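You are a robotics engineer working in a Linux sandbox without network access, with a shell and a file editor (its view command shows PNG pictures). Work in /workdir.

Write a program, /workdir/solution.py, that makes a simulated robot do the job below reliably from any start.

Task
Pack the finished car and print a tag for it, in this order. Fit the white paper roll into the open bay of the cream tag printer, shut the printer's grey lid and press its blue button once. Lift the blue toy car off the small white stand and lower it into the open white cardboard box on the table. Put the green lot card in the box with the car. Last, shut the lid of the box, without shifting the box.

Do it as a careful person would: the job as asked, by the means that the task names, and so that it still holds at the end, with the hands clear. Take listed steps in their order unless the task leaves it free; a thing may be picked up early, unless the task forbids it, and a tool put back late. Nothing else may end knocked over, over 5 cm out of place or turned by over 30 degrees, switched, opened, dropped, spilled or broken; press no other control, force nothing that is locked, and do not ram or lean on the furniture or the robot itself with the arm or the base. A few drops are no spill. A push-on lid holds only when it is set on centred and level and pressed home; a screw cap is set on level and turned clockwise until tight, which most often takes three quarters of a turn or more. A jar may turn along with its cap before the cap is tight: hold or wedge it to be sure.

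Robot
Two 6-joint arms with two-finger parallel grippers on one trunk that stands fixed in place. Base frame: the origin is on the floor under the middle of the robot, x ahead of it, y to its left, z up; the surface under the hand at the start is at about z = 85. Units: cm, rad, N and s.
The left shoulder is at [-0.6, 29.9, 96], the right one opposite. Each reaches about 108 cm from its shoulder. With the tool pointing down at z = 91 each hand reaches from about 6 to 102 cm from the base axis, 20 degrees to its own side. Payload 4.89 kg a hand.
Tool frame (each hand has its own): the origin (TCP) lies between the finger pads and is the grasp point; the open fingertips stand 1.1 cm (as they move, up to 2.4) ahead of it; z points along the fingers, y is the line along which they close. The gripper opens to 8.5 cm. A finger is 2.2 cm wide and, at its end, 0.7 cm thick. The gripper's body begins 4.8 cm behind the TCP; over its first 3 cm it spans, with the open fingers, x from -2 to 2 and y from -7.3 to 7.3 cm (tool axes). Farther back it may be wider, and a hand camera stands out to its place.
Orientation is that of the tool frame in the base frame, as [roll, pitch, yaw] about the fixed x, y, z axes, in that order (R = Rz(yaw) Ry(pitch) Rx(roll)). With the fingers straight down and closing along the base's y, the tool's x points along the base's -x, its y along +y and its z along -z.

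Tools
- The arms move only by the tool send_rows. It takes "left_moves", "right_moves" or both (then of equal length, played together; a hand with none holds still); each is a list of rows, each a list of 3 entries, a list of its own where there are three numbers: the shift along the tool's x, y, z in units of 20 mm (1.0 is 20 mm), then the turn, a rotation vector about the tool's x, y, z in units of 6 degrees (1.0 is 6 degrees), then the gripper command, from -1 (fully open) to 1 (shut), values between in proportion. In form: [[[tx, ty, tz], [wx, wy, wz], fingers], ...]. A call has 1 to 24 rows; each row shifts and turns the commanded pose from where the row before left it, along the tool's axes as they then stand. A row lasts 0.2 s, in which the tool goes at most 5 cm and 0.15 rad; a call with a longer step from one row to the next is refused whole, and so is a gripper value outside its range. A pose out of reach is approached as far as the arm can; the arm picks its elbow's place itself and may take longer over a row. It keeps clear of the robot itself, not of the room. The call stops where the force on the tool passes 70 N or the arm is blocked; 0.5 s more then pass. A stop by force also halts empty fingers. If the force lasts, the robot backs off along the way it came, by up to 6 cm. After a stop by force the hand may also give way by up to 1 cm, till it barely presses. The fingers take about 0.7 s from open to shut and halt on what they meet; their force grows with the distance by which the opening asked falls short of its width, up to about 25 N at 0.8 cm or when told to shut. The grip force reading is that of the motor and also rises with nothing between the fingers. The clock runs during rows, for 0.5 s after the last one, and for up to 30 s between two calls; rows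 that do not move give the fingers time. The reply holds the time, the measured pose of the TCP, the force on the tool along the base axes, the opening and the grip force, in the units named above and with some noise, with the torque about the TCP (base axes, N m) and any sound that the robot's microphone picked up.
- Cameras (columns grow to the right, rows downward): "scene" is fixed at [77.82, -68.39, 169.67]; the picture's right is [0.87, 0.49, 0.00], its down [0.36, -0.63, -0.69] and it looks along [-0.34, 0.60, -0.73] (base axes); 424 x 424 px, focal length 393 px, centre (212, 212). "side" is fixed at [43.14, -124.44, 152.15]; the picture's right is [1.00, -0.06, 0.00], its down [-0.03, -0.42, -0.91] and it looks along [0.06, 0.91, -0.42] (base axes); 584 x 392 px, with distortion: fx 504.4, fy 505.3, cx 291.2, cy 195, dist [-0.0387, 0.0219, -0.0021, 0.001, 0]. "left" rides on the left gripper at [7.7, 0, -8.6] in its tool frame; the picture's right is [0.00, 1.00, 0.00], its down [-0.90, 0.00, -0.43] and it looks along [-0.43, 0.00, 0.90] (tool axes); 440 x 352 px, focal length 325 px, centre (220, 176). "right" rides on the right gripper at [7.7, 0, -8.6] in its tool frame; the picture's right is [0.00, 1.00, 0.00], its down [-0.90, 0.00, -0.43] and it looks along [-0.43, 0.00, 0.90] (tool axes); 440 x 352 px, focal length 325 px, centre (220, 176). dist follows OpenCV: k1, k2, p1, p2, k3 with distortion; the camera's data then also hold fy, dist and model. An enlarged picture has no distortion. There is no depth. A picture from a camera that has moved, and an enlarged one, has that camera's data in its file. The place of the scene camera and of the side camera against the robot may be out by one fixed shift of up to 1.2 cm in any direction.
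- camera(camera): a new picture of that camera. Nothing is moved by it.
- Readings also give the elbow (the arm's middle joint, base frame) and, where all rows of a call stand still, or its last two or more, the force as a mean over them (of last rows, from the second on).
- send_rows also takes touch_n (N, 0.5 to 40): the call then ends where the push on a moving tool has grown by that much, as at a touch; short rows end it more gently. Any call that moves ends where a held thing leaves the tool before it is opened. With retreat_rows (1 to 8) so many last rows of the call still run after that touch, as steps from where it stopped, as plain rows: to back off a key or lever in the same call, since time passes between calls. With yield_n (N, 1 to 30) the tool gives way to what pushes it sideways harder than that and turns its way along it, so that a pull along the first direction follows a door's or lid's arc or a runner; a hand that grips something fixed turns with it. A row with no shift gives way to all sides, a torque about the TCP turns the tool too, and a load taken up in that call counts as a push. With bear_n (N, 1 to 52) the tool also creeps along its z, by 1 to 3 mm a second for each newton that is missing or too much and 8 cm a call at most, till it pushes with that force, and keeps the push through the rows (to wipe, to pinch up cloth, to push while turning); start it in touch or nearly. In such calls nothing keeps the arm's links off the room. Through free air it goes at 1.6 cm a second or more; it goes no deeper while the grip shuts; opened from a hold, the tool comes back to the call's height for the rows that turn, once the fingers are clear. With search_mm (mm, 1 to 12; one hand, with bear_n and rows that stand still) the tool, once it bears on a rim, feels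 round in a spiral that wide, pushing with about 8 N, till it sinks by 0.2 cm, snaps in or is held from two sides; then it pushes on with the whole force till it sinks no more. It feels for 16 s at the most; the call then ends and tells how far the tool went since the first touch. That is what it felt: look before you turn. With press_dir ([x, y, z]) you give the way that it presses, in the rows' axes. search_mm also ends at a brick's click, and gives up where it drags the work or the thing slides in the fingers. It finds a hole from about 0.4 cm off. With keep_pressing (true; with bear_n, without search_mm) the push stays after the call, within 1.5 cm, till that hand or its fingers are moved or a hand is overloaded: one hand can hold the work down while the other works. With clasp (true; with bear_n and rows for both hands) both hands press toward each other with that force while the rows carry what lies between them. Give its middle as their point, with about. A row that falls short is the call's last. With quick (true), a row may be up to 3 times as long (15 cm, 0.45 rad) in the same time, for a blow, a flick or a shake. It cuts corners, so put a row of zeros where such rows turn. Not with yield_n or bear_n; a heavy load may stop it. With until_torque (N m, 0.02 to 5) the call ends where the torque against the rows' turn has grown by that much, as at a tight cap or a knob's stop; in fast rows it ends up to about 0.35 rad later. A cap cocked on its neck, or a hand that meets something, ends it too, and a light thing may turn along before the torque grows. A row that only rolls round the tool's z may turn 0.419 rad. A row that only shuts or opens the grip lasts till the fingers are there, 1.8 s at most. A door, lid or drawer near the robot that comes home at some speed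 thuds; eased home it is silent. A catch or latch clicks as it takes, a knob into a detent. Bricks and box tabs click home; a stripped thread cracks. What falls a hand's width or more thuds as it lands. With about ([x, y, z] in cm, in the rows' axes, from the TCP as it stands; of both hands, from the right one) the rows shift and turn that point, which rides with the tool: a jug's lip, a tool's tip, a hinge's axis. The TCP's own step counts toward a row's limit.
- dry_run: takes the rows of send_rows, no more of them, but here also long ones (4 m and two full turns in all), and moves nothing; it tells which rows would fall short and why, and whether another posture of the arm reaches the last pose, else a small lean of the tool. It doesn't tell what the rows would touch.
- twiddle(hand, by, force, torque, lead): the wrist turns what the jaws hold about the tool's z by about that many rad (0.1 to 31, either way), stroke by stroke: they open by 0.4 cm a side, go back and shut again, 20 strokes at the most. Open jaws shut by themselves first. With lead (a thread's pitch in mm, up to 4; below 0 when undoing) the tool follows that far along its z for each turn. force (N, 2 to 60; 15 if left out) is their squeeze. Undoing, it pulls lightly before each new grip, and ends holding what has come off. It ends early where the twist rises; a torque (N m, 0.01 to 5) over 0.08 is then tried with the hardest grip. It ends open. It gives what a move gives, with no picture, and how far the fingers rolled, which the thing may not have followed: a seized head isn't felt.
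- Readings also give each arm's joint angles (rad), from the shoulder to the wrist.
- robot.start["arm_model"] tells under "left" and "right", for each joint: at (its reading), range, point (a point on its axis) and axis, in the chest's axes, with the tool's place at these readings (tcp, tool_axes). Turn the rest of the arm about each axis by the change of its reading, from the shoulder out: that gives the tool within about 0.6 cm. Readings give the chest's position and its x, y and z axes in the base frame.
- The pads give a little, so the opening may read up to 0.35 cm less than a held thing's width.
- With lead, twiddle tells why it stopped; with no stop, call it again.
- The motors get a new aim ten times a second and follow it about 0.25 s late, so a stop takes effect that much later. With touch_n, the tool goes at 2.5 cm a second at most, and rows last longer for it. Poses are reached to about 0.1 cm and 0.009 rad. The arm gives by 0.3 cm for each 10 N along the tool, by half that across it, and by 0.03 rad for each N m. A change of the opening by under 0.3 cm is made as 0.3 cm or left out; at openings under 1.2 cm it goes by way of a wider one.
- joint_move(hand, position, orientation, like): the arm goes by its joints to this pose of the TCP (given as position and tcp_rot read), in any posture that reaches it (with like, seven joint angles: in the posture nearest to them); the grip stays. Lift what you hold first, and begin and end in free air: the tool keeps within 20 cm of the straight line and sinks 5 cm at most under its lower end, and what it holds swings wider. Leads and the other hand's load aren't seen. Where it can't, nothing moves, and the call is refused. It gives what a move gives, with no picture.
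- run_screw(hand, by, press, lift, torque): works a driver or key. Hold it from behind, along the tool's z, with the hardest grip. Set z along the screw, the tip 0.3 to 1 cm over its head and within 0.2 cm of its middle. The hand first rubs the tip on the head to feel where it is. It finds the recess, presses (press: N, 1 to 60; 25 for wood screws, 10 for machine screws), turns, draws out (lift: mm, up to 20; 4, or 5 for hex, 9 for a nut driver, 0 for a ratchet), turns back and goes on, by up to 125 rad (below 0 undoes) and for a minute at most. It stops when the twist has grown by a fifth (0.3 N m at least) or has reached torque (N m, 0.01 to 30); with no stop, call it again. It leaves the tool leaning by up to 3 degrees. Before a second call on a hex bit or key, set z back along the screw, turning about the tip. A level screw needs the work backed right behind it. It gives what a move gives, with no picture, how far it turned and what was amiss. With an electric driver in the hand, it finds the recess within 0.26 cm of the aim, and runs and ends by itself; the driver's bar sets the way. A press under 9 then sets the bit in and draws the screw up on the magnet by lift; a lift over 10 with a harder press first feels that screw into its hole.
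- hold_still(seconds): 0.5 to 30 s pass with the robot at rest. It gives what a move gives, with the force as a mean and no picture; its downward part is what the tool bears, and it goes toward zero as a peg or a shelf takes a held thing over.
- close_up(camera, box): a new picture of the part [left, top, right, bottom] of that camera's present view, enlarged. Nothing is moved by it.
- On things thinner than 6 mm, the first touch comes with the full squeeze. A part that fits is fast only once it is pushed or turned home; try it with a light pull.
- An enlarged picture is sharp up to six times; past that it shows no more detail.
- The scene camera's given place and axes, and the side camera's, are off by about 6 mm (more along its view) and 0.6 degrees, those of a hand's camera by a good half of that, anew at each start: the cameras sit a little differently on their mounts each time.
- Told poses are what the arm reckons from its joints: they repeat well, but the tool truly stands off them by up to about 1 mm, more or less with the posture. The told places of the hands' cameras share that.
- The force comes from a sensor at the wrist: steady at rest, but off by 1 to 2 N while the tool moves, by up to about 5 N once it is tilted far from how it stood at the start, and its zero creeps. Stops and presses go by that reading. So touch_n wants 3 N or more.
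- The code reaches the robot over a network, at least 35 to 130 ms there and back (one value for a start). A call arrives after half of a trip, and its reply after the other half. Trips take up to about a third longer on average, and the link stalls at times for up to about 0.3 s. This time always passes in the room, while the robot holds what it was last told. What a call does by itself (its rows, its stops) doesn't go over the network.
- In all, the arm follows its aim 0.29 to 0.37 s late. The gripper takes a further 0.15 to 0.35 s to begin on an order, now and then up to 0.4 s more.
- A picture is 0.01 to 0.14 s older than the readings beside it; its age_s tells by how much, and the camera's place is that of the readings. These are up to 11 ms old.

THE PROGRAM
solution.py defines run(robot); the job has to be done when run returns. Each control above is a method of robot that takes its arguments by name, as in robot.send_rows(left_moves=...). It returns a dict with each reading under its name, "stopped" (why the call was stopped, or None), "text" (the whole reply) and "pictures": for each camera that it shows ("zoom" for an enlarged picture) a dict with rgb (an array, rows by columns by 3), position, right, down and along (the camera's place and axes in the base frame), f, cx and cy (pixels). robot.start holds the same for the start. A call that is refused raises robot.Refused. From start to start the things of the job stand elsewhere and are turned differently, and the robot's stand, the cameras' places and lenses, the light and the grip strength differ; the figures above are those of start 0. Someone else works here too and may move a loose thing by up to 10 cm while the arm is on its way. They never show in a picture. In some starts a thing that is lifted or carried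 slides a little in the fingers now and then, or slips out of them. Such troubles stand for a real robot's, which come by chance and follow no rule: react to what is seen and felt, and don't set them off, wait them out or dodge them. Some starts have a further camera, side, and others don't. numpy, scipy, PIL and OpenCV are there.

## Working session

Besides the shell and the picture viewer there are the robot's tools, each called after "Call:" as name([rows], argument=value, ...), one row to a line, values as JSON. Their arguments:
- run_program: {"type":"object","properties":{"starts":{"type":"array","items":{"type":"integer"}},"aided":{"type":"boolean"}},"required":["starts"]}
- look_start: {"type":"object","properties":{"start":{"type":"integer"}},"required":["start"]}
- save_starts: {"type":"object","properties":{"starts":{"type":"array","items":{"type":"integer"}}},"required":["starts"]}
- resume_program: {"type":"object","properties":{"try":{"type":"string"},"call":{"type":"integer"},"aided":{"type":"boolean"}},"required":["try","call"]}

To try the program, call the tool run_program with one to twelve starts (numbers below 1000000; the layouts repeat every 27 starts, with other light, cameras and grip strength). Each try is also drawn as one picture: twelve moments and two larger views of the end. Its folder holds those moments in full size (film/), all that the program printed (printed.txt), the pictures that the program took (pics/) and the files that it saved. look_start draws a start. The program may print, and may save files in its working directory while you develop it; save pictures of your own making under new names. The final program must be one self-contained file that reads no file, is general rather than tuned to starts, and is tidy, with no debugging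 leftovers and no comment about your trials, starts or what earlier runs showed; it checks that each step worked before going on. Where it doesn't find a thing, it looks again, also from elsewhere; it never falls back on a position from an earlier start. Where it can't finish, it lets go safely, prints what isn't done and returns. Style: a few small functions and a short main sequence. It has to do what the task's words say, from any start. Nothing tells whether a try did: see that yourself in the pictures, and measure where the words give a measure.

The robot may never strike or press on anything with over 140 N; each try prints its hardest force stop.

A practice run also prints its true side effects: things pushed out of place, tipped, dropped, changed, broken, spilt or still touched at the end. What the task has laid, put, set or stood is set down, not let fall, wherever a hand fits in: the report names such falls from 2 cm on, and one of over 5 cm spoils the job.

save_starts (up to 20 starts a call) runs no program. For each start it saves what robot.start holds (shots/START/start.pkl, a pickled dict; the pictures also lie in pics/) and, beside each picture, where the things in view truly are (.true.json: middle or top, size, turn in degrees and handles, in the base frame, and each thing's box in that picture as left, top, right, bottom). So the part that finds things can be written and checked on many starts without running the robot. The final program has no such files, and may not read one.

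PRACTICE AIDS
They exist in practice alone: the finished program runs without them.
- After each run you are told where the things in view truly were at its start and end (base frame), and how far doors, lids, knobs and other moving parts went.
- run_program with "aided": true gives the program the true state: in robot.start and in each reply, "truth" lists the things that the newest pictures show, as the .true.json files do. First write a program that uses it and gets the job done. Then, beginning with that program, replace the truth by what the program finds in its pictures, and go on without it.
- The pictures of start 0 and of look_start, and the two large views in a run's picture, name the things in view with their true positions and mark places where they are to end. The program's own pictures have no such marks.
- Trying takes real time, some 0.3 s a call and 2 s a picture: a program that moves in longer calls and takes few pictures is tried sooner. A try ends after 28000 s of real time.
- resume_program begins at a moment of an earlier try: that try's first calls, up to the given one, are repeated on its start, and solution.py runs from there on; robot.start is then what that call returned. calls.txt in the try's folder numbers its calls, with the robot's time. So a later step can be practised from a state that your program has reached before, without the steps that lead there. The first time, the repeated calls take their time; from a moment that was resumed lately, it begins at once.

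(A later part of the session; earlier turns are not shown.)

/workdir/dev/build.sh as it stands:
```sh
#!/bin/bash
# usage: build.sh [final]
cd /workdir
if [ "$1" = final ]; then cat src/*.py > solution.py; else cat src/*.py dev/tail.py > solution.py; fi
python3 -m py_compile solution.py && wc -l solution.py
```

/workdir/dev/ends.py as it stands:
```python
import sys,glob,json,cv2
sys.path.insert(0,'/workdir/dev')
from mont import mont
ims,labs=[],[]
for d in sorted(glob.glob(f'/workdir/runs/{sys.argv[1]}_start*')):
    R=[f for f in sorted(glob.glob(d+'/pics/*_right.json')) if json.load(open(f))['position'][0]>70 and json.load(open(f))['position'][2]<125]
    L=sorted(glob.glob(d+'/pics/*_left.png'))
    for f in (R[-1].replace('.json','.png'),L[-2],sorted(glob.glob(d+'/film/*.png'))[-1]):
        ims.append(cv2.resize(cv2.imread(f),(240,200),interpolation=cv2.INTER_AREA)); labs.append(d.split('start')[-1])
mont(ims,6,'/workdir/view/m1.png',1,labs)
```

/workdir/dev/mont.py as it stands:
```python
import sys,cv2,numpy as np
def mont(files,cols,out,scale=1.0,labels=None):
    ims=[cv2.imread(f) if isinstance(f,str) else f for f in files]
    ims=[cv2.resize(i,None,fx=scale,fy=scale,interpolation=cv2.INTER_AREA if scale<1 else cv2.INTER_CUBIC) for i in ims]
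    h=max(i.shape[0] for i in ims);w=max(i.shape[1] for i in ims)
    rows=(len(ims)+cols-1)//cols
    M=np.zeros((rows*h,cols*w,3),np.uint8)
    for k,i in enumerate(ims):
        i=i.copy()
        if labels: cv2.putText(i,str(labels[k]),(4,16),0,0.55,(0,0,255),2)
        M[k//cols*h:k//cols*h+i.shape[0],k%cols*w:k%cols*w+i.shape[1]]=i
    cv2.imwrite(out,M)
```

```bash
cd /workdir && dev/build.sh final && md5sum solution.py && cp solution.py old/final078.py && grep -n "INJECT\|_Spy\|truth\|_Other" solution.py; grep -n "^CAR_PASSAGE" -B4 -A3 solution.py
```

```text
1019 solution.py
62ac85f5f0d1afc91805d2b6fb128cfc  solution.py
812-# How a thing goes into the box: its pose at a station, the stations (y, z, lean) in the box's frame on its way in and on
813-# the hand's way out, the opening that lets it go, and the slants to the box from which the other hand can watch.
814-# The lean keeps the gripper's knuckles from under the lid's flap, which would catch on them.
815-Passage = namedtuple("Passage", "seating way_in way_out opening slants")
816:CAR_PASSAGE = Passage(shift(x=1.85), [(-8, 20.5, 10), (-7.1, 8, 10), (-6.9, 6.5, 10), (-6.9, 1.5, 10), (-6.3, -0.5, 3), (-6.3, -3.1, 3)],
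817-                      [(-6.3, -0.8, 3), (-6.8, 1.3, 12), (-8, 20.5, 10)], 6.4, (35, 145))
818-CARD_PASSAGE = Passage(turn("x", 90) @ shift(y=3.8), [(-7, 9, 20), (-3, 2, 24), (-1.4, -2.5, 24), (-1.1, -4.5, 24), (-0.6, -6.9, 22)],
819-                       [(-2, -4, 25), (-5, 2, 24), (-7, 9, 20)], 1.2, (55, 125, 235, 305))
```

Call:
run_program(starts=[1100,1127,1154,1079,1080,1081,1082,1083,1084])

```text
start 1100: the program ran to its end; ended at 387 s after 190 calls; force stops 0; side effects: none; picture: runs/078_start1100/film.png
truly, at the start (base frame, cm): tag roll middle [47.7, -19.6, 88.0], turned 33.0 degrees; printer lid middle [89.1, -20.5, 98.4], turned to 80.0 degrees (shut 0.0, open 105.0); print button middle [77.5, -23.9, 93.5], slid to -0.0 (shut 0.0, open 0.3); toy car middle [58.7, 39.2, 91.5], turned -35.0 degrees; toy box middle [41.3, 14.9, 89.3], turned 87.0 degrees; lot card middle [39.0, -32.0, 91.7], turned -90.0 degrees; box lid middle [34.8, 15.2, 99.8], turned to 99.2 degrees (shut 0.0, open 150.0); direction switch middle [61.6, -6.5, 103.9], slid to -0.5 (shut -0.5, open 0.5); cordless screwdriver middle [63.5, -6.5, 97.5], turned -90.0 degrees; tape measure middle [39.0, -32.0, 88.3], turned -90.0 degrees; spare wheel middle [55.7, -20.3, 86.0], turned -47.0 degrees; spare wheel middle [59.1, -22.2, 86.0], turned -71.0 degrees; parts tray middle [57.5, -19.5, 86.8], turned -88.0 degrees; spare wheel middle [55.8, -16.5, 86.0], turned -82.0 degrees; spare wheel middle [59.3, -18.1, 86.0], turned -58.0 degrees; bench scale middle [63.5, -43.5, 85.9], turned -90.0 degrees
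truly, at the end (base frame, cm): tag roll middle [84.2, -20.5, 89.2], turned 0.0 degrees; printer lid middle [85.1, -20.5, 93.9], turned to -0.0 degrees (shut 0.0, open 105.0); print button middle [77.5, -23.9, 93.5], slid to -0.0 (shut 0.0, open 0.3); toy car middle [42.3, 14.8, 88.9], turned 178.0 degrees; toy box middle [41.7, 14.8, 89.3], turned 88.0 degrees; lot card middle [38.0, 15.0, 88.9], turned 88.0 degrees; box lid middle [42.3, 14.8, 93.6], turned to -0.0 degrees (shut 0.0, open 150.0); bench scale tare button middle [54.9, -49.0, 86.9], slid to -0.0 (shut 0.0, open 0.2); tape measure middle [39.0, -32.0, 88.3], turned -90.0 degrees; bench scale middle [63.5, -43.5, 85.9], turned -90.0 degrees
truly, parts that move: printer lid turns from 0 (shut) to 105 (open) degrees: 80 at the start, -0 to 80 on the way, -0 at the end; print button slides from 0 (shut) to 3 (open) mm: -0 at the start, -0 to 2.4 on the way, -0 at the end; box lid turns from 0 (shut) to 150 (open) degrees: 99.2 at the start, -0 to 100.8 on the way, -0 at the end; direction switch slides from -5 (shut) to 5 (open) mm: -5 at the start, -5 to -5 on the way, -5 at the end; rear right wheel turns from 0 (shut) to 360 (open) degrees: 0 at the start, -0.3 to 1.3 on the way, 1.3 at the end; front right wheel turns from 0 (shut) to 360 (open) degrees: 0 at the start, 0 to 4.1 on the way, 4.1 at the end; rear left wheel turns from 0 (shut) to 360 (open) degrees: 0 at the start, 0 to 0.7 on the way, 0.7 at the end; front left wheel turns from 0 (shut) to 360 (open) degrees: 0 at the start, 0 to 0.9 on the way, 0.9 at the end
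All done.

start 1127: the program ran to its end; ended at 376 s after 190 calls; force stops 0; side effects: none; picture: runs/078_start1127/film.png
truly, at the start (base frame, cm): tag roll middle [47.7, -19.6, 88.0], turned 33.0 degrees; printer lid middle [89.1, -20.5, 98.4], turned to 80.0 degrees (shut 0.0, open 105.0); print button middle [77.5, -23.9, 93.5], slid to -0.0 (shut 0.0, open 0.3); toy car middle [58.7, 39.2, 91.5], turned -35.0 degrees; toy box middle [41.3, 14.9, 89.3], turned 87.0 degrees; lot card middle [39.0, -32.0, 91.7], turned -90.0 degrees; box lid middle [34.8, 15.3, 99.8], turned to 99.3 degrees (shut 0.0, open 150.0); direction switch middle [61.6, -6.5, 103.9], slid to -0.5 (shut -0.5, open 0.5); cordless screwdriver middle [63.5, -6.5, 97.5], turned -90.0 degrees; tape measure middle [39.0, -32.0, 88.3], turned -90.0 degrees; spare wheel middle [55.7, -20.3, 86.0], turned -47.0 degrees; spare wheel middle [59.1, -22.2, 86.0], turned -71.0 degrees; start button middle [61.9, 11.5, 88.7], slid to -0.0 (shut 0.0, open 0.3); parts tray middle [57.5, -19.5, 86.8], turned -88.0 degrees; spare wheel middle [55.8, -16.5, 86.0], turned -82.0 degrees; spare wheel middle [59.3, -18.1, 86.0], turned -58.0 degrees
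truly, at the end (base frame, cm): tag roll middle [84.3, -20.5, 89.2], turned 1.0 degrees; printer lid middle [85.1, -20.5, 93.9], turned to -0.0 degrees (shut 0.0, open 105.0); print button middle [77.5, -23.9, 93.5], slid to -0.0 (shut 0.0, open 0.3); toy car middle [42.3, 14.7, 88.9], turned 178.0 degrees; toy box middle [41.7, 14.8, 89.3], turned 88.0 degrees; lot card middle [38.1, 14.9, 88.9], turned 88.0 degrees; box lid middle [42.3, 14.8, 93.6], turned to -0.0 degrees (shut 0.0, open 150.0); bench scale tare button middle [54.9, -49.0, 86.9], slid to -0.0 (shut 0.0, open 0.2); tape measure middle [39.0, -32.0, 88.3], turned -90.0 degrees; bench scale middle [63.5, -43.5, 85.9], turned -90.0 degrees
truly, parts that move: printer lid turns from 0 (shut) to 105 (open) degrees: 80 at the start, -0 to 80 on the way, -0 at the end; print button slides from 0 (shut) to 3 (open) mm: -0 at the start, -0 to 2.4 on the way, -0 at the end; box lid turns from 0 (shut) to 150 (open) degrees: 99.3 at the start, -0 to 101.4 on the way, -0 at the end; direction switch slides from -5 (shut) to 5 (open) mm: -5 at the start, -5 to -5 on the way, -5 at the end; start button slides from 0 (shut) to 3 (open) mm: -0 at the start, -0 to -0 on the way, -0 at the end; rear right wheel turns from 0 (shut) to 360 (open) degrees: 0 at the start, -0.8 to 0.1 on the way, 0.1 at the end; front right wheel turns from 0 (shut) to 360 (open) degrees: 0 at the start, 0 to 6 on the way, 6 at the end; rear left wheel turns from 0 (shut) to 360 (open) degrees: 0 at the start, 0 to 0.4 on the way, 0.4 at the end
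All done.

start 1154: the program ran to its end; ended at 381 s after 189 calls; force stops 0; side effects: none; picture: runs/078_start1154/film.png
truly, at the start (base frame, cm): tag roll middle [47.7, -19.6, 88.0], turned 33.0 degrees; printer lid middle [89.1, -20.5, 98.4], turned to 80.0 degrees (shut 0.0, open 105.0); print button middle [77.5, -23.9, 93.5], slid to -0.0 (shut 0.0, open 0.3); toy car middle [58.7, 39.2, 91.5], turned -35.0 degrees; toy box middle [41.4, 14.8, 89.3], turned 87.0 degrees; lot card middle [39.0, -32.0, 91.7], turned -90.0 degrees; box lid middle [35.4, 15.1, 99.9], turned to 94.3 degrees (shut 0.0, open 150.0); direction switch middle [61.6, -6.5, 103.9], slid to -0.5 (shut -0.5, open 0.5); cordless screwdriver middle [63.5, -6.5, 97.5], turned -90.0 degrees; tape measure middle [39.0, -32.0, 88.3], turned -90.0 degrees; spare wheel middle [55.7, -20.3, 86.0], turned -47.0 degrees; spare wheel middle [59.1, -22.2, 86.0], turned -71.0 degrees; parts tray middle [57.5, -19.5, 86.8], turned -88.0 degrees; spare wheel middle [55.8, -16.5, 86.0], turned -82.0 degrees; spare wheel middle [59.3, -18.1, 86.0], turned -58.0 degrees; bench scale middle [63.5, -43.5, 85.9], turned -90.0 degrees
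truly, at the end (base frame, cm): tag roll middle [84.3, -20.5, 89.3], turned 0.0 degrees; printer lid middle [85.1, -20.5, 93.9], turned to -0.0 degrees (shut 0.0, open 105.0); print button middle [77.5, -23.9, 93.5], slid to -0.0 (shut 0.0, open 0.3); toy car middle [41.7, 14.5, 88.9], turned 179.0 degrees; toy box middle [41.5, 14.8, 89.3], turned 87.0 degrees; lot card middle [37.4, 15.4, 89.0], turned 87.0 degrees; box lid middle [42.0, 14.8, 93.6], turned to -0.0 degrees (shut 0.0, open 150.0); bench scale tare button middle [54.9, -49.0, 86.9], slid to -0.0 (shut 0.0, open 0.2); tape measure middle [39.0, -32.0, 88.3], turned -90.0 degrees; bench scale middle [63.5, -43.5, 85.9], turned -90.0 degrees
truly, parts that move: printer lid turns from 0 (shut) to 105 (open) degrees: 80 at the start, -0 to 80 on the way, -0 at the end; print button slides from 0 (shut) to 3 (open) mm: -0 at the start, -0 to 2.5 on the way, -0 at the end; box lid turns from 0 (shut) to 150 (open) degrees: 94.3 at the start, -0 to 96 on the way, -0 at the end; direction switch slides from -5 (shut) to 5 (open) mm: -5 at the start, -5 to -5 on the way, -5 at the end; rear right wheel turns from 0 (shut) to 360 (open) degrees: 0 at the start, 0 to 1.5 on the way, 1.5 at the end; front right wheel turns from 0 (shut) to 360 (open) degrees: 0 at the start, 0 to 13.9 on the way, 13.9 at the end; rear left wheel turns from 0 (shut) to 360 (open) degrees: 0 at the start, 0 to 0.5 on the way, 0.5 at the end; front left wheel turns from 0 (shut) to 360 (open) degrees: 0 at the start, 0 to 0.5 on the way, 0.5 at the end
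All done.

start 1079: the program ran to its end; ended at 399 s after 190 calls; force stops 0; side effects: none; picture: runs/078_start1079/film.png
truly, at the start (base frame, cm): tag roll middle [35.3, -22.8, 88.0], turned -6.0 degrees; printer lid middle [89.1, -25.5, 98.4], turned to 80.0 degrees (shut 0.0, open 105.0); print button middle [77.5, -28.9, 93.5], slid to -0.0 (shut 0.0, open 0.3); toy car middle [58.7, 34.2, 91.5], turned -35.0 degrees; toy box middle [35.9, -3.3, 89.3], turned 111.0 degrees; lot card middle [39.0, -37.0, 91.7], turned -90.0 degrees; box lid middle [29.8, -5.7, 99.8], turned to 100.0 degrees (shut 0.0, open 150.0); tape measure middle [39.0, -37.0, 88.3], turned -90.0 degrees; cordless screwdriver middle [63.5, -11.5, 97.5], turned -90.0 degrees; spare wheel middle [55.7, -25.3, 86.0], turned -47.0 degrees; spare wheel middle [59.1, -27.2, 86.0], turned -71.0 degrees; parts tray middle [57.5, -24.5, 86.8], turned -88.0 degrees; bench scale tare button middle [54.9, -54.0, 86.9], slid to -0.0 (shut 0.0, open 0.2); spare wheel middle [55.8, -21.5, 86.0], turned -82.0 degrees; spare wheel middle [59.3, -23.1, 86.0], turned -58.0 degrees; bench scale middle [63.5, -48.5, 85.9], turned -90.0 degrees
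truly, at the end (base frame, cm): tag roll middle [84.7, -25.6, 89.3], turned 0.0 degrees; printer lid middle [85.1, -25.5, 93.9], turned to -0.0 degrees (shut 0.0, open 105.0); print button middle [77.5, -28.9, 93.5], slid to -0.0 (shut 0.0, open 0.3); toy car middle [36.8, -3.4, 88.9], turned -158.0 degrees; toy box middle [36.2, -3.2, 89.3], turned 112.0 degrees; lot card middle [32.7, -4.5, 88.9], turned 112.0 degrees; box lid middle [36.7, -3.0, 93.6], turned to -0.0 degrees (shut 0.0, open 150.0); tape measure middle [39.0, -37.0, 88.3], turned -90.0 degrees; bench scale tare button middle [54.9, -54.0, 86.9], slid to -0.0 (shut 0.0, open 0.2); bench scale middle [63.5, -48.5, 85.9], turned -90.0 degrees
truly, parts that move: printer lid turns from 0 (shut) to 105 (open) degrees: 80 at the start, -0 to 80 on the way, -0 at the end; print button slides from 0 (shut) to 3 (open) mm: -0 at the start, -0 to 2.4 on the way, -0 at the end; box lid turns from 0 (shut) to 150 (open) degrees: 100 at the start, -0 to 101.2 on the way, -0 at the end; bench scale tare button slides from 0 (shut) to 2 (open) mm: -0 at the start, -0 to -0 on the way, -0 at the end; front right wheel turns from 0 (shut) to 360 (open) degrees: 0 at the start, 0 to 7.8 on the way, 7.8 at the end; front left wheel turns from 0 (shut) to 360 (open) degrees: 0 at the start, 0 to 0.3 on the way, 0.3 at the end; rear left wheel turns from 0 (shut) to 360 (open) degrees: 0 at the start, 0 to 0.2 on the way, 0.2 at the end; rear right wheel turns from 0 (shut) to 360 (open) degrees: 0 at the start, -1.1 to 0.1 on the way, 0.1 at the end
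All done.

start 1080: the program ran to its end; ended at 375 s after 187 calls; force stops 0; side effects: none; picture: runs/078_start1080/film.png
truly, at the start (base frame, cm): tag roll middle [44.0, -15.0, 88.0], turned -42.0 degrees; printer roll bay top [84.4, -25.5, 86.4], turned -90.0 degrees; printer lid middle [89.1, -25.5, 98.4], turned to 80.0 degrees (shut 0.0, open 105.0); print button middle [77.5, -28.9, 93.5], slid to -0.0 (shut 0.0, open 0.3); toy car middle [58.7, 34.2, 91.5], turned -35.0 degrees; toy box middle [36.6, 1.7, 89.3], turned -82.0 degrees; lot card middle [38.9, -37.0, 91.7], turned -90.0 degrees; box lid middle [43.1, 2.7, 99.8], turned to 100.0 degrees (shut 0.0, open 150.0); direction switch middle [61.5, -11.5, 103.9], slid to -0.5 (shut -0.5, open 0.5); cordless screwdriver middle [63.5, -11.5, 97.5], turned -90.0 degrees; tape measure middle [39.0, -37.0, 88.3], turned -90.0 degrees; spare wheel middle [55.7, -25.3, 86.0], turned -47.0 degrees; parts tray middle [57.5, -24.5, 86.8], turned -88.0 degrees; spare wheel middle [55.8, -21.5, 86.0], turned -82.0 degrees; spare wheel middle [59.1, -27.2, 86.0], turned -71.0 degrees; spare wheel middle [59.3, -23.1, 86.0], turned -58.0 degrees
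truly, at the end (base frame, cm): tag roll middle [84.0, -25.6, 89.3], turned -1.0 degrees; printer lid middle [85.1, -25.5, 93.9], turned to -0.0 degrees (shut 0.0, open 105.0); print button middle [77.5, -28.9, 93.5], slid to -0.0 (shut 0.0, open 0.3); toy car middle [35.9, 1.2, 88.9], turned -173.0 degrees; toy box middle [36.3, 1.6, 89.3], turned -82.0 degrees; lot card middle [40.0, 2.2, 88.9], turned 97.0 degrees; box lid middle [35.8, 1.5, 93.6], turned to -0.0 degrees (shut 0.0, open 150.0); tape measure middle [39.0, -37.0, 88.3], turned -90.0 degrees; bench scale tare button middle [54.9, -54.0, 86.9], slid to -0.0 (shut 0.0, open 0.2); bench scale middle [63.5, -48.5, 85.9], turned -90.0 degrees
truly, parts that move: printer lid turns from 0 (shut) to 105 (open) degrees: 80 at the start, -0 to 80 on the way, -0 at the end; print button slides from 0 (shut) to 3 (open) mm: -0 at the start, -0 to 2.4 on the way, -0 at the end; box lid turns from 0 (shut) to 150 (open) degrees: 100 at the start, -0 to 101.6 on the way, -0 at the end; direction switch slides from -5 (shut) to 5 (open) mm: -5 at the start, -5 to -5 on the way, -5 at the end; front right wheel turns from 0 (shut) to 360 (open) degrees: 0 at the start, -0.2 to 0.4 on the way, 0.4 at the end; front left wheel turns from 0 (shut) to 360 (open) degrees: 0 at the start, 0 to 10.6 on the way, 10.6 at the end; rear left wheel turns from 0 (shut) to 360 (open) degrees: 0 at the start, -0.7 to 0 on the way, -0.1 at the end; rear right wheel turns from 0 (shut) to 360 (open) degrees: 0 at the start, 0 to 0 on the way, 0 at the end
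All done.

start 1081: the program ran to its end; ended at 468 s after 232 calls; force stops 0; side effects: none; picture: runs/078_start1081/film.png
truly, at the start (base frame, cm): tag roll middle [36.9, -9.1, 88.0], turned 146.0 degrees; printer lid middle [89.1, -25.5, 98.4], turned to 80.0 degrees (shut 0.0, open 105.0); print button middle [77.5, -28.9, 93.5], slid to -0.0 (shut 0.0, open 0.3); toy car middle [58.7, 34.2, 91.5], turned -35.0 degrees; toy box middle [37.0, 11.1, 89.3], turned -1.0 degrees; lot card middle [38.9, -37.0, 91.7], turned -90.0 degrees; box lid middle [37.1, 17.7, 99.8], turned to 100.0 degrees (shut 0.0, open 150.0); direction switch middle [61.5, -11.5, 103.9], slid to -0.5 (shut -0.5, open 0.5); cordless screwdriver middle [63.5, -11.5, 97.5], turned -90.0 degrees; spare wheel middle [55.7, -25.3, 86.0], turned -47.0 degrees; parts tray middle [57.5, -24.5, 86.8], turned -88.0 degrees; spare wheel middle [55.8, -21.5, 86.0], turned -82.0 degrees; tape measure middle [39.0, -37.0, 88.3], turned -90.0 degrees; spare wheel middle [59.1, -27.2, 86.0], turned -71.0 degrees; spare wheel middle [59.3, -23.1, 86.0], turned -58.0 degrees; spare screw middle [53.0, -10.6, 85.8], turned -130.0 degrees
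truly, at the end (base frame, cm): tag roll middle [84.4, -25.4, 89.2], turned 180.0 degrees; printer lid middle [85.1, -25.5, 93.9], turned to -0.0 degrees (shut 0.0, open 105.0); print button middle [77.5, -28.9, 93.5], slid to -0.0 (shut 0.0, open 0.3); toy car middle [36.8, 10.6, 88.9], turned -91.0 degrees; toy box middle [37.0, 10.9, 89.3], turned -1.0 degrees; lot card middle [37.0, 14.8, 88.9], turned -1.0 degrees; box lid middle [37.0, 10.3, 93.6], turned to -0.0 degrees (shut 0.0, open 150.0); tape measure middle [39.0, -37.0, 88.3], turned -90.0 degrees; bench scale tare button middle [54.9, -54.0, 86.9], slid to -0.0 (shut 0.0, open 0.2); bench scale middle [63.5, -48.5, 85.9], turned -90.0 degrees
truly, parts that move: printer lid turns from 0 (shut) to 105 (open) degrees: 80 at the start, -0 to 80 on the way, -0 at the end; print button slides from 0 (shut) to 3 (open) mm: -0 at the start, -0 to 2.4 on the way, -0 at the end; box lid turns from 0 (shut) to 150 (open) degrees: 100 at the start, -0 to 101.2 on the way, -0 at the end; direction switch slides from -5 (shut) to 5 (open) mm: -5 at the start, -5 to -5 on the way, -5 at the end; rear right wheel turns from 0 (shut) to 360 (open) degrees: 0 at the start, 0 to 0.4 on the way, 0.4 at the end; front right wheel turns from 0 (shut) to 360 (open) degrees: 0 at the start, 0 to 0.4 on the way, 0.4 at the end; front left wheel turns from 0 (shut) to 360 (open) degrees: 0 at the start, -0.7 to 0 on the way, -0.4 at the end; bench scale tare button slides from 0 (shut) to 2 (open) mm: -0 at the start, -0 to -0 on the way, -0 at the end
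Trouble: the roll slipped out of the fingers
All done.

start 1082: the program ran to its end; ended at 436 s after 215 calls; force stops 0; side effects: none; picture: runs/078_start1082/film.png
truly, at the start (base frame, cm): tag roll middle [45.8, -23.6, 88.0], turned -66.0 degrees; printer roll bay top [89.4, -30.5, 86.4], turned -90.0 degrees; printer lid middle [94.1, -30.5, 98.4], turned to 80.0 degrees (shut 0.0, open 105.0); print button middle [82.5, -33.9, 93.5], slid to -0.0 (shut 0.0, open 0.3); toy car middle [63.7, 29.2, 91.5], turned -35.0 degrees; toy box middle [41.8, -1.9, 89.3], turned 177.0 degrees; lot card middle [44.0, -42.0, 91.7], turned -90.0 degrees; box lid middle [41.5, -8.5, 99.8], turned to 100.0 degrees (shut 0.0, open 150.0); tape measure middle [44.0, -42.0, 88.3], turned -90.0 degrees; cordless screwdriver middle [68.5, -16.5, 97.5], turned -90.0 degrees; spare wheel middle [60.7, -30.3, 86.0], turned -47.0 degrees; bonnet screw middle [61.8, 26.5, 92.3], turned -35.0 degrees; spare wheel middle [60.8, -26.5, 86.0], turned -82.0 degrees; car roof middle [61.0, 11.5, 85.3], turned -80.0 degrees; start button middle [66.9, 1.5, 88.7], slid to -0.0 (shut 0.0, open 0.3); parts tray middle [62.5, -29.5, 86.8], turned -88.0 degrees
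truly, at the end (base frame, cm): tag roll middle [89.7, -30.3, 89.2], turned 0.0 degrees; printer lid middle [90.1, -30.5, 93.9], turned to -0.0 degrees (shut 0.0, open 105.0); print button middle [82.5, -33.9, 93.5], slid to -0.0 (shut 0.0, open 0.3); toy car middle [41.7, -1.2, 88.9], turned -90.0 degrees; toy box middle [41.8, -1.7, 89.3], turned 178.0 degrees; lot card middle [41.6, -5.5, 89.0], turned -1.0 degrees; box lid middle [41.9, -1.1, 93.6], turned to -0.0 degrees (shut 0.0, open 150.0); tape measure middle [44.0, -42.0, 88.3], turned -90.0 degrees; bench scale tare button middle [59.9, -59.0, 86.9], slid to -0.0 (shut 0.0, open 0.2); bench scale middle [68.5, -53.5, 85.9], turned -90.0 degrees; car roof middle [48.2, 86.1, 93.3], turned -90.0 degrees
truly, parts that move: printer lid turns from 0 (shut) to 105 (open) degrees: 80 at the start, -0 to 80 on the way, -0 at the end; print button slides from 0 (shut) to 3 (open) mm: -0 at the start, -0 to 2.4 on the way, -0 at the end; box lid turns from 0 (shut) to 150 (open) degrees: 100 at the start, -0 to 101.4 on the way, -0 at the end; start button slides from 0 (shut) to 3 (open) mm: -0 at the start, -0 to -0 on the way, -0 at the end; rear right wheel turns from 0 (shut) to 360 (open) degrees: 0 at the start, 0 to 1.4 on the way, 1.4 at the end; front right wheel turns from 0 (shut) to 360 (open) degrees: 0 at the start, 0 to 17.2 on the way, 17.2 at the end; direction switch slides from -5 (shut) to 5 (open) mm: -5 at the start, -5 to -5 on the way, -5 at the end; bench scale tare button slides from 0 (shut) to 2 (open) mm: -0 at the start, -0 to -0 on the way, -0 at the end
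All done.

start 1083: the program ran to its end; ended at 374 s after 187 calls; force stops 0; side effects: none; picture: runs/078_start1083/film.png
truly, at the start (base frame, cm): tag roll middle [47.9, -18.2, 88.0], turned 16.0 degrees; printer lid middle [89.1, -20.5, 98.4], turned to 80.0 degrees (shut 0.0, open 105.0); print button middle [77.5, -23.9, 93.5], slid to -0.0 (shut 0.0, open 0.3); toy car middle [58.7, 39.2, 91.5], turned -35.0 degrees; toy box middle [38.6, 8.6, 89.3], turned -14.0 degrees; lot card middle [38.9, -32.0, 91.7], turned -90.0 degrees; box lid middle [40.2, 15.0, 99.8], turned to 100.0 degrees (shut 0.0, open 150.0); direction switch middle [61.5, -6.5, 103.9], slid to -0.5 (shut -0.5, open 0.5); cordless screwdriver middle [63.5, -6.5, 97.5], turned -90.0 degrees; tape measure middle [39.0, -32.0, 88.3], turned -90.0 degrees; start button middle [61.9, 11.5, 88.7], slid to -0.0 (shut 0.0, open 0.3); spare wheel middle [55.7, -20.3, 86.0], turned -47.0 degrees; parts tray middle [57.5, -19.5, 86.8], turned -88.0 degrees; spare wheel middle [59.1, -22.2, 86.0], turned -71.0 degrees; stop button middle [61.9, 5.5, 88.7], slid to -0.0 (shut 0.0, open 0.3); car roof middle [56.0, 21.4, 85.3], turned -80.0 degrees
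truly, at the end (base frame, cm): tag roll middle [84.1, -20.7, 89.3], turned -2.0 degrees; printer lid middle [85.1, -20.5, 93.9], turned to -0.0 degrees (shut 0.0, open 105.0); print button middle [77.5, -23.9, 93.5], slid to -0.0 (shut 0.0, open 0.3); toy car middle [38.4, 7.9, 88.9], turned -104.0 degrees; toy box middle [38.6, 8.3, 89.3], turned -14.0 degrees; lot card middle [39.8, 11.9, 88.9], turned -14.0 degrees; box lid middle [38.4, 7.8, 93.6], turned to -0.0 degrees (shut 0.0, open 150.0); bench scale tare button middle [54.9, -49.0, 86.9], slid to -0.0 (shut 0.0, open 0.2); tape measure middle [39.0, -32.0, 88.3], turned -90.0 degrees; bench scale middle [63.5, -43.5, 85.9], turned -90.0 degrees
truly, parts that move: printer lid turns from 0 (shut) to 105 (open) degrees: 80 at the start, -0 to 80 on the way, -0 at the end; print button slides from 0 (shut) to 3 (open) mm: -0 at the start, -0 to 2.4 on the way, -0 at the end; box lid turns from 0 (shut) to 150 (open) degrees: 100 at the start, -0 to 101.2 on the way, -0 at the end; direction switch slides from -5 (shut) to 5 (open) mm: -5 at the start, -5 to -5 on the way, -5 at the end; start button slides from 0 (shut) to 3 (open) mm: -0 at the start, -0 to -0 on the way, -0 at the end; stop button slides from 0 (shut) to 3 (open) mm: -0 at the start, -0 to -0 on the way, -0 at the end; rear right wheel turns from 0 (shut) to 360 (open) degrees: 0 at the start, 0 to 0 on the way, 0 at the end; front right wheel turns from 0 (shut) to 360 (open) degrees: 0 at the start, 0 to 0.5 on the way, 0.5 at the end
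All done.

start 1084: the program ran to its end; ended at 396 s after 188 calls; force stops 0; side effects: none; picture: runs/078_start1084/film.png
truly, at the start (base frame, cm): tag roll middle [46.9, -21.1, 88.0], turned 140.0 degrees; printer lid middle [89.1, -25.5, 98.4], turned to 80.0 degrees (shut 0.0, open 105.0); print button middle [77.5, -28.9, 93.5], slid to -0.0 (shut 0.0, open 0.3); toy car middle [58.7, 34.2, 91.5], turned -35.0 degrees; toy box middle [48.0, 3.7, 89.3], turned 171.0 degrees; lot card middle [38.9, -37.0, 91.7], turned -90.0 degrees; box lid middle [46.9, -2.8, 99.8], turned to 100.0 degrees (shut 0.0, open 150.0); direction switch middle [61.5, -11.5, 103.9], slid to -0.5 (shut -0.5, open 0.5); bonnet screw middle [56.8, 31.5, 92.3], turned -35.0 degrees; car roof middle [56.0, 16.4, 85.3], turned -80.0 degrees; front right wheel middle [52.9, 32.3, 89.7], turned to 0.0 degrees (shut 0.0, open 360.0); start button middle [61.9, 6.5, 88.7], slid to -0.0 (shut 0.0, open 0.3); car roof middle [59.7, 35.6, 94.1], turned -35.0 degrees; roof screw middle [60.1, 36.2, 94.2], turned -35.0 degrees; stop button middle [61.9, 0.5, 88.7], slid to -0.0 (shut 0.0, open 0.3); cordless screwdriver middle [63.5, -11.5, 97.5], turned -90.0 degrees
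truly, at the end (base frame, cm): tag roll middle [84.7, -25.5, 89.2], turned 180.0 degrees; printer lid middle [85.1, -25.5, 93.9], turned to -0.0 degrees (shut 0.0, open 105.0); print button middle [77.5, -28.9, 93.5], slid to -0.0 (shut 0.0, open 0.3); toy car middle [47.9, 4.4, 88.9], turned -99.0 degrees; toy box middle [48.1, 3.9, 89.3], turned 171.0 degrees; lot card middle [47.3, 0.2, 88.9], turned -9.0 degrees; box lid middle [48.2, 4.5, 93.6], turned to -0.0 degrees (shut 0.0, open 150.0); tape measure middle [39.0, -37.0, 88.3], turned -90.0 degrees; bench scale tare button middle [54.9, -54.0, 86.9], slid to -0.0 (shut 0.0, open 0.2); bench scale middle [63.5, -48.5, 85.9], turned -90.0 degrees
truly, parts that move: printer lid turns from 0 (shut) to 105 (open) degrees: 80 at the start, -0 to 80 on the way, -0 at the end; print button slides from 0 (shut) to 3 (open) mm: -0 at the start, -0 to 2.5 on the way, -0 at the end; box lid turns from 0 (shut) to 150 (open) degrees: 100 at the start, -0 to 101.1 on the way, -0 at the end; direction switch slides from -5 (shut) to 5 (open) mm: -5 at the start, -5 to -5 on the way, -5 at the end; front right wheel turns from 0 (shut) to 360 (open) degrees: 0 at the start, 0 to 15.7 on the way, 14.5 at the end; start button slides from 0 (shut) to 3 (open) mm: -0 at the start, -0 to -0 on the way, -0 at the end; stop button slides from 0 (shut) to 3 (open) mm: -0 at the start, -0 to -0 on the way, -0 at the end; rear right wheel turns from 0 (shut) to 360 (open) degrees: 0 at the start, 0 to 1.5 on the way, 0.1 at the end
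All done.
```

```bash
cd /workdir && md5sum solution.py old/final078.py && python3 dev/ends.py 078 && ls runs | tail -12
```

```text
62ac85f5f0d1afc91805d2b6fb128cfc  solution.py
62ac85f5f0d1afc91805d2b6fb128cfc  old/final078.py
075_start1078
076_start1073
077_start1073
078_start1079
078_start1080
078_start1081
078_start1082
078_start1083
078_start1084
078_start1100
078_start1127
078_start1154
```

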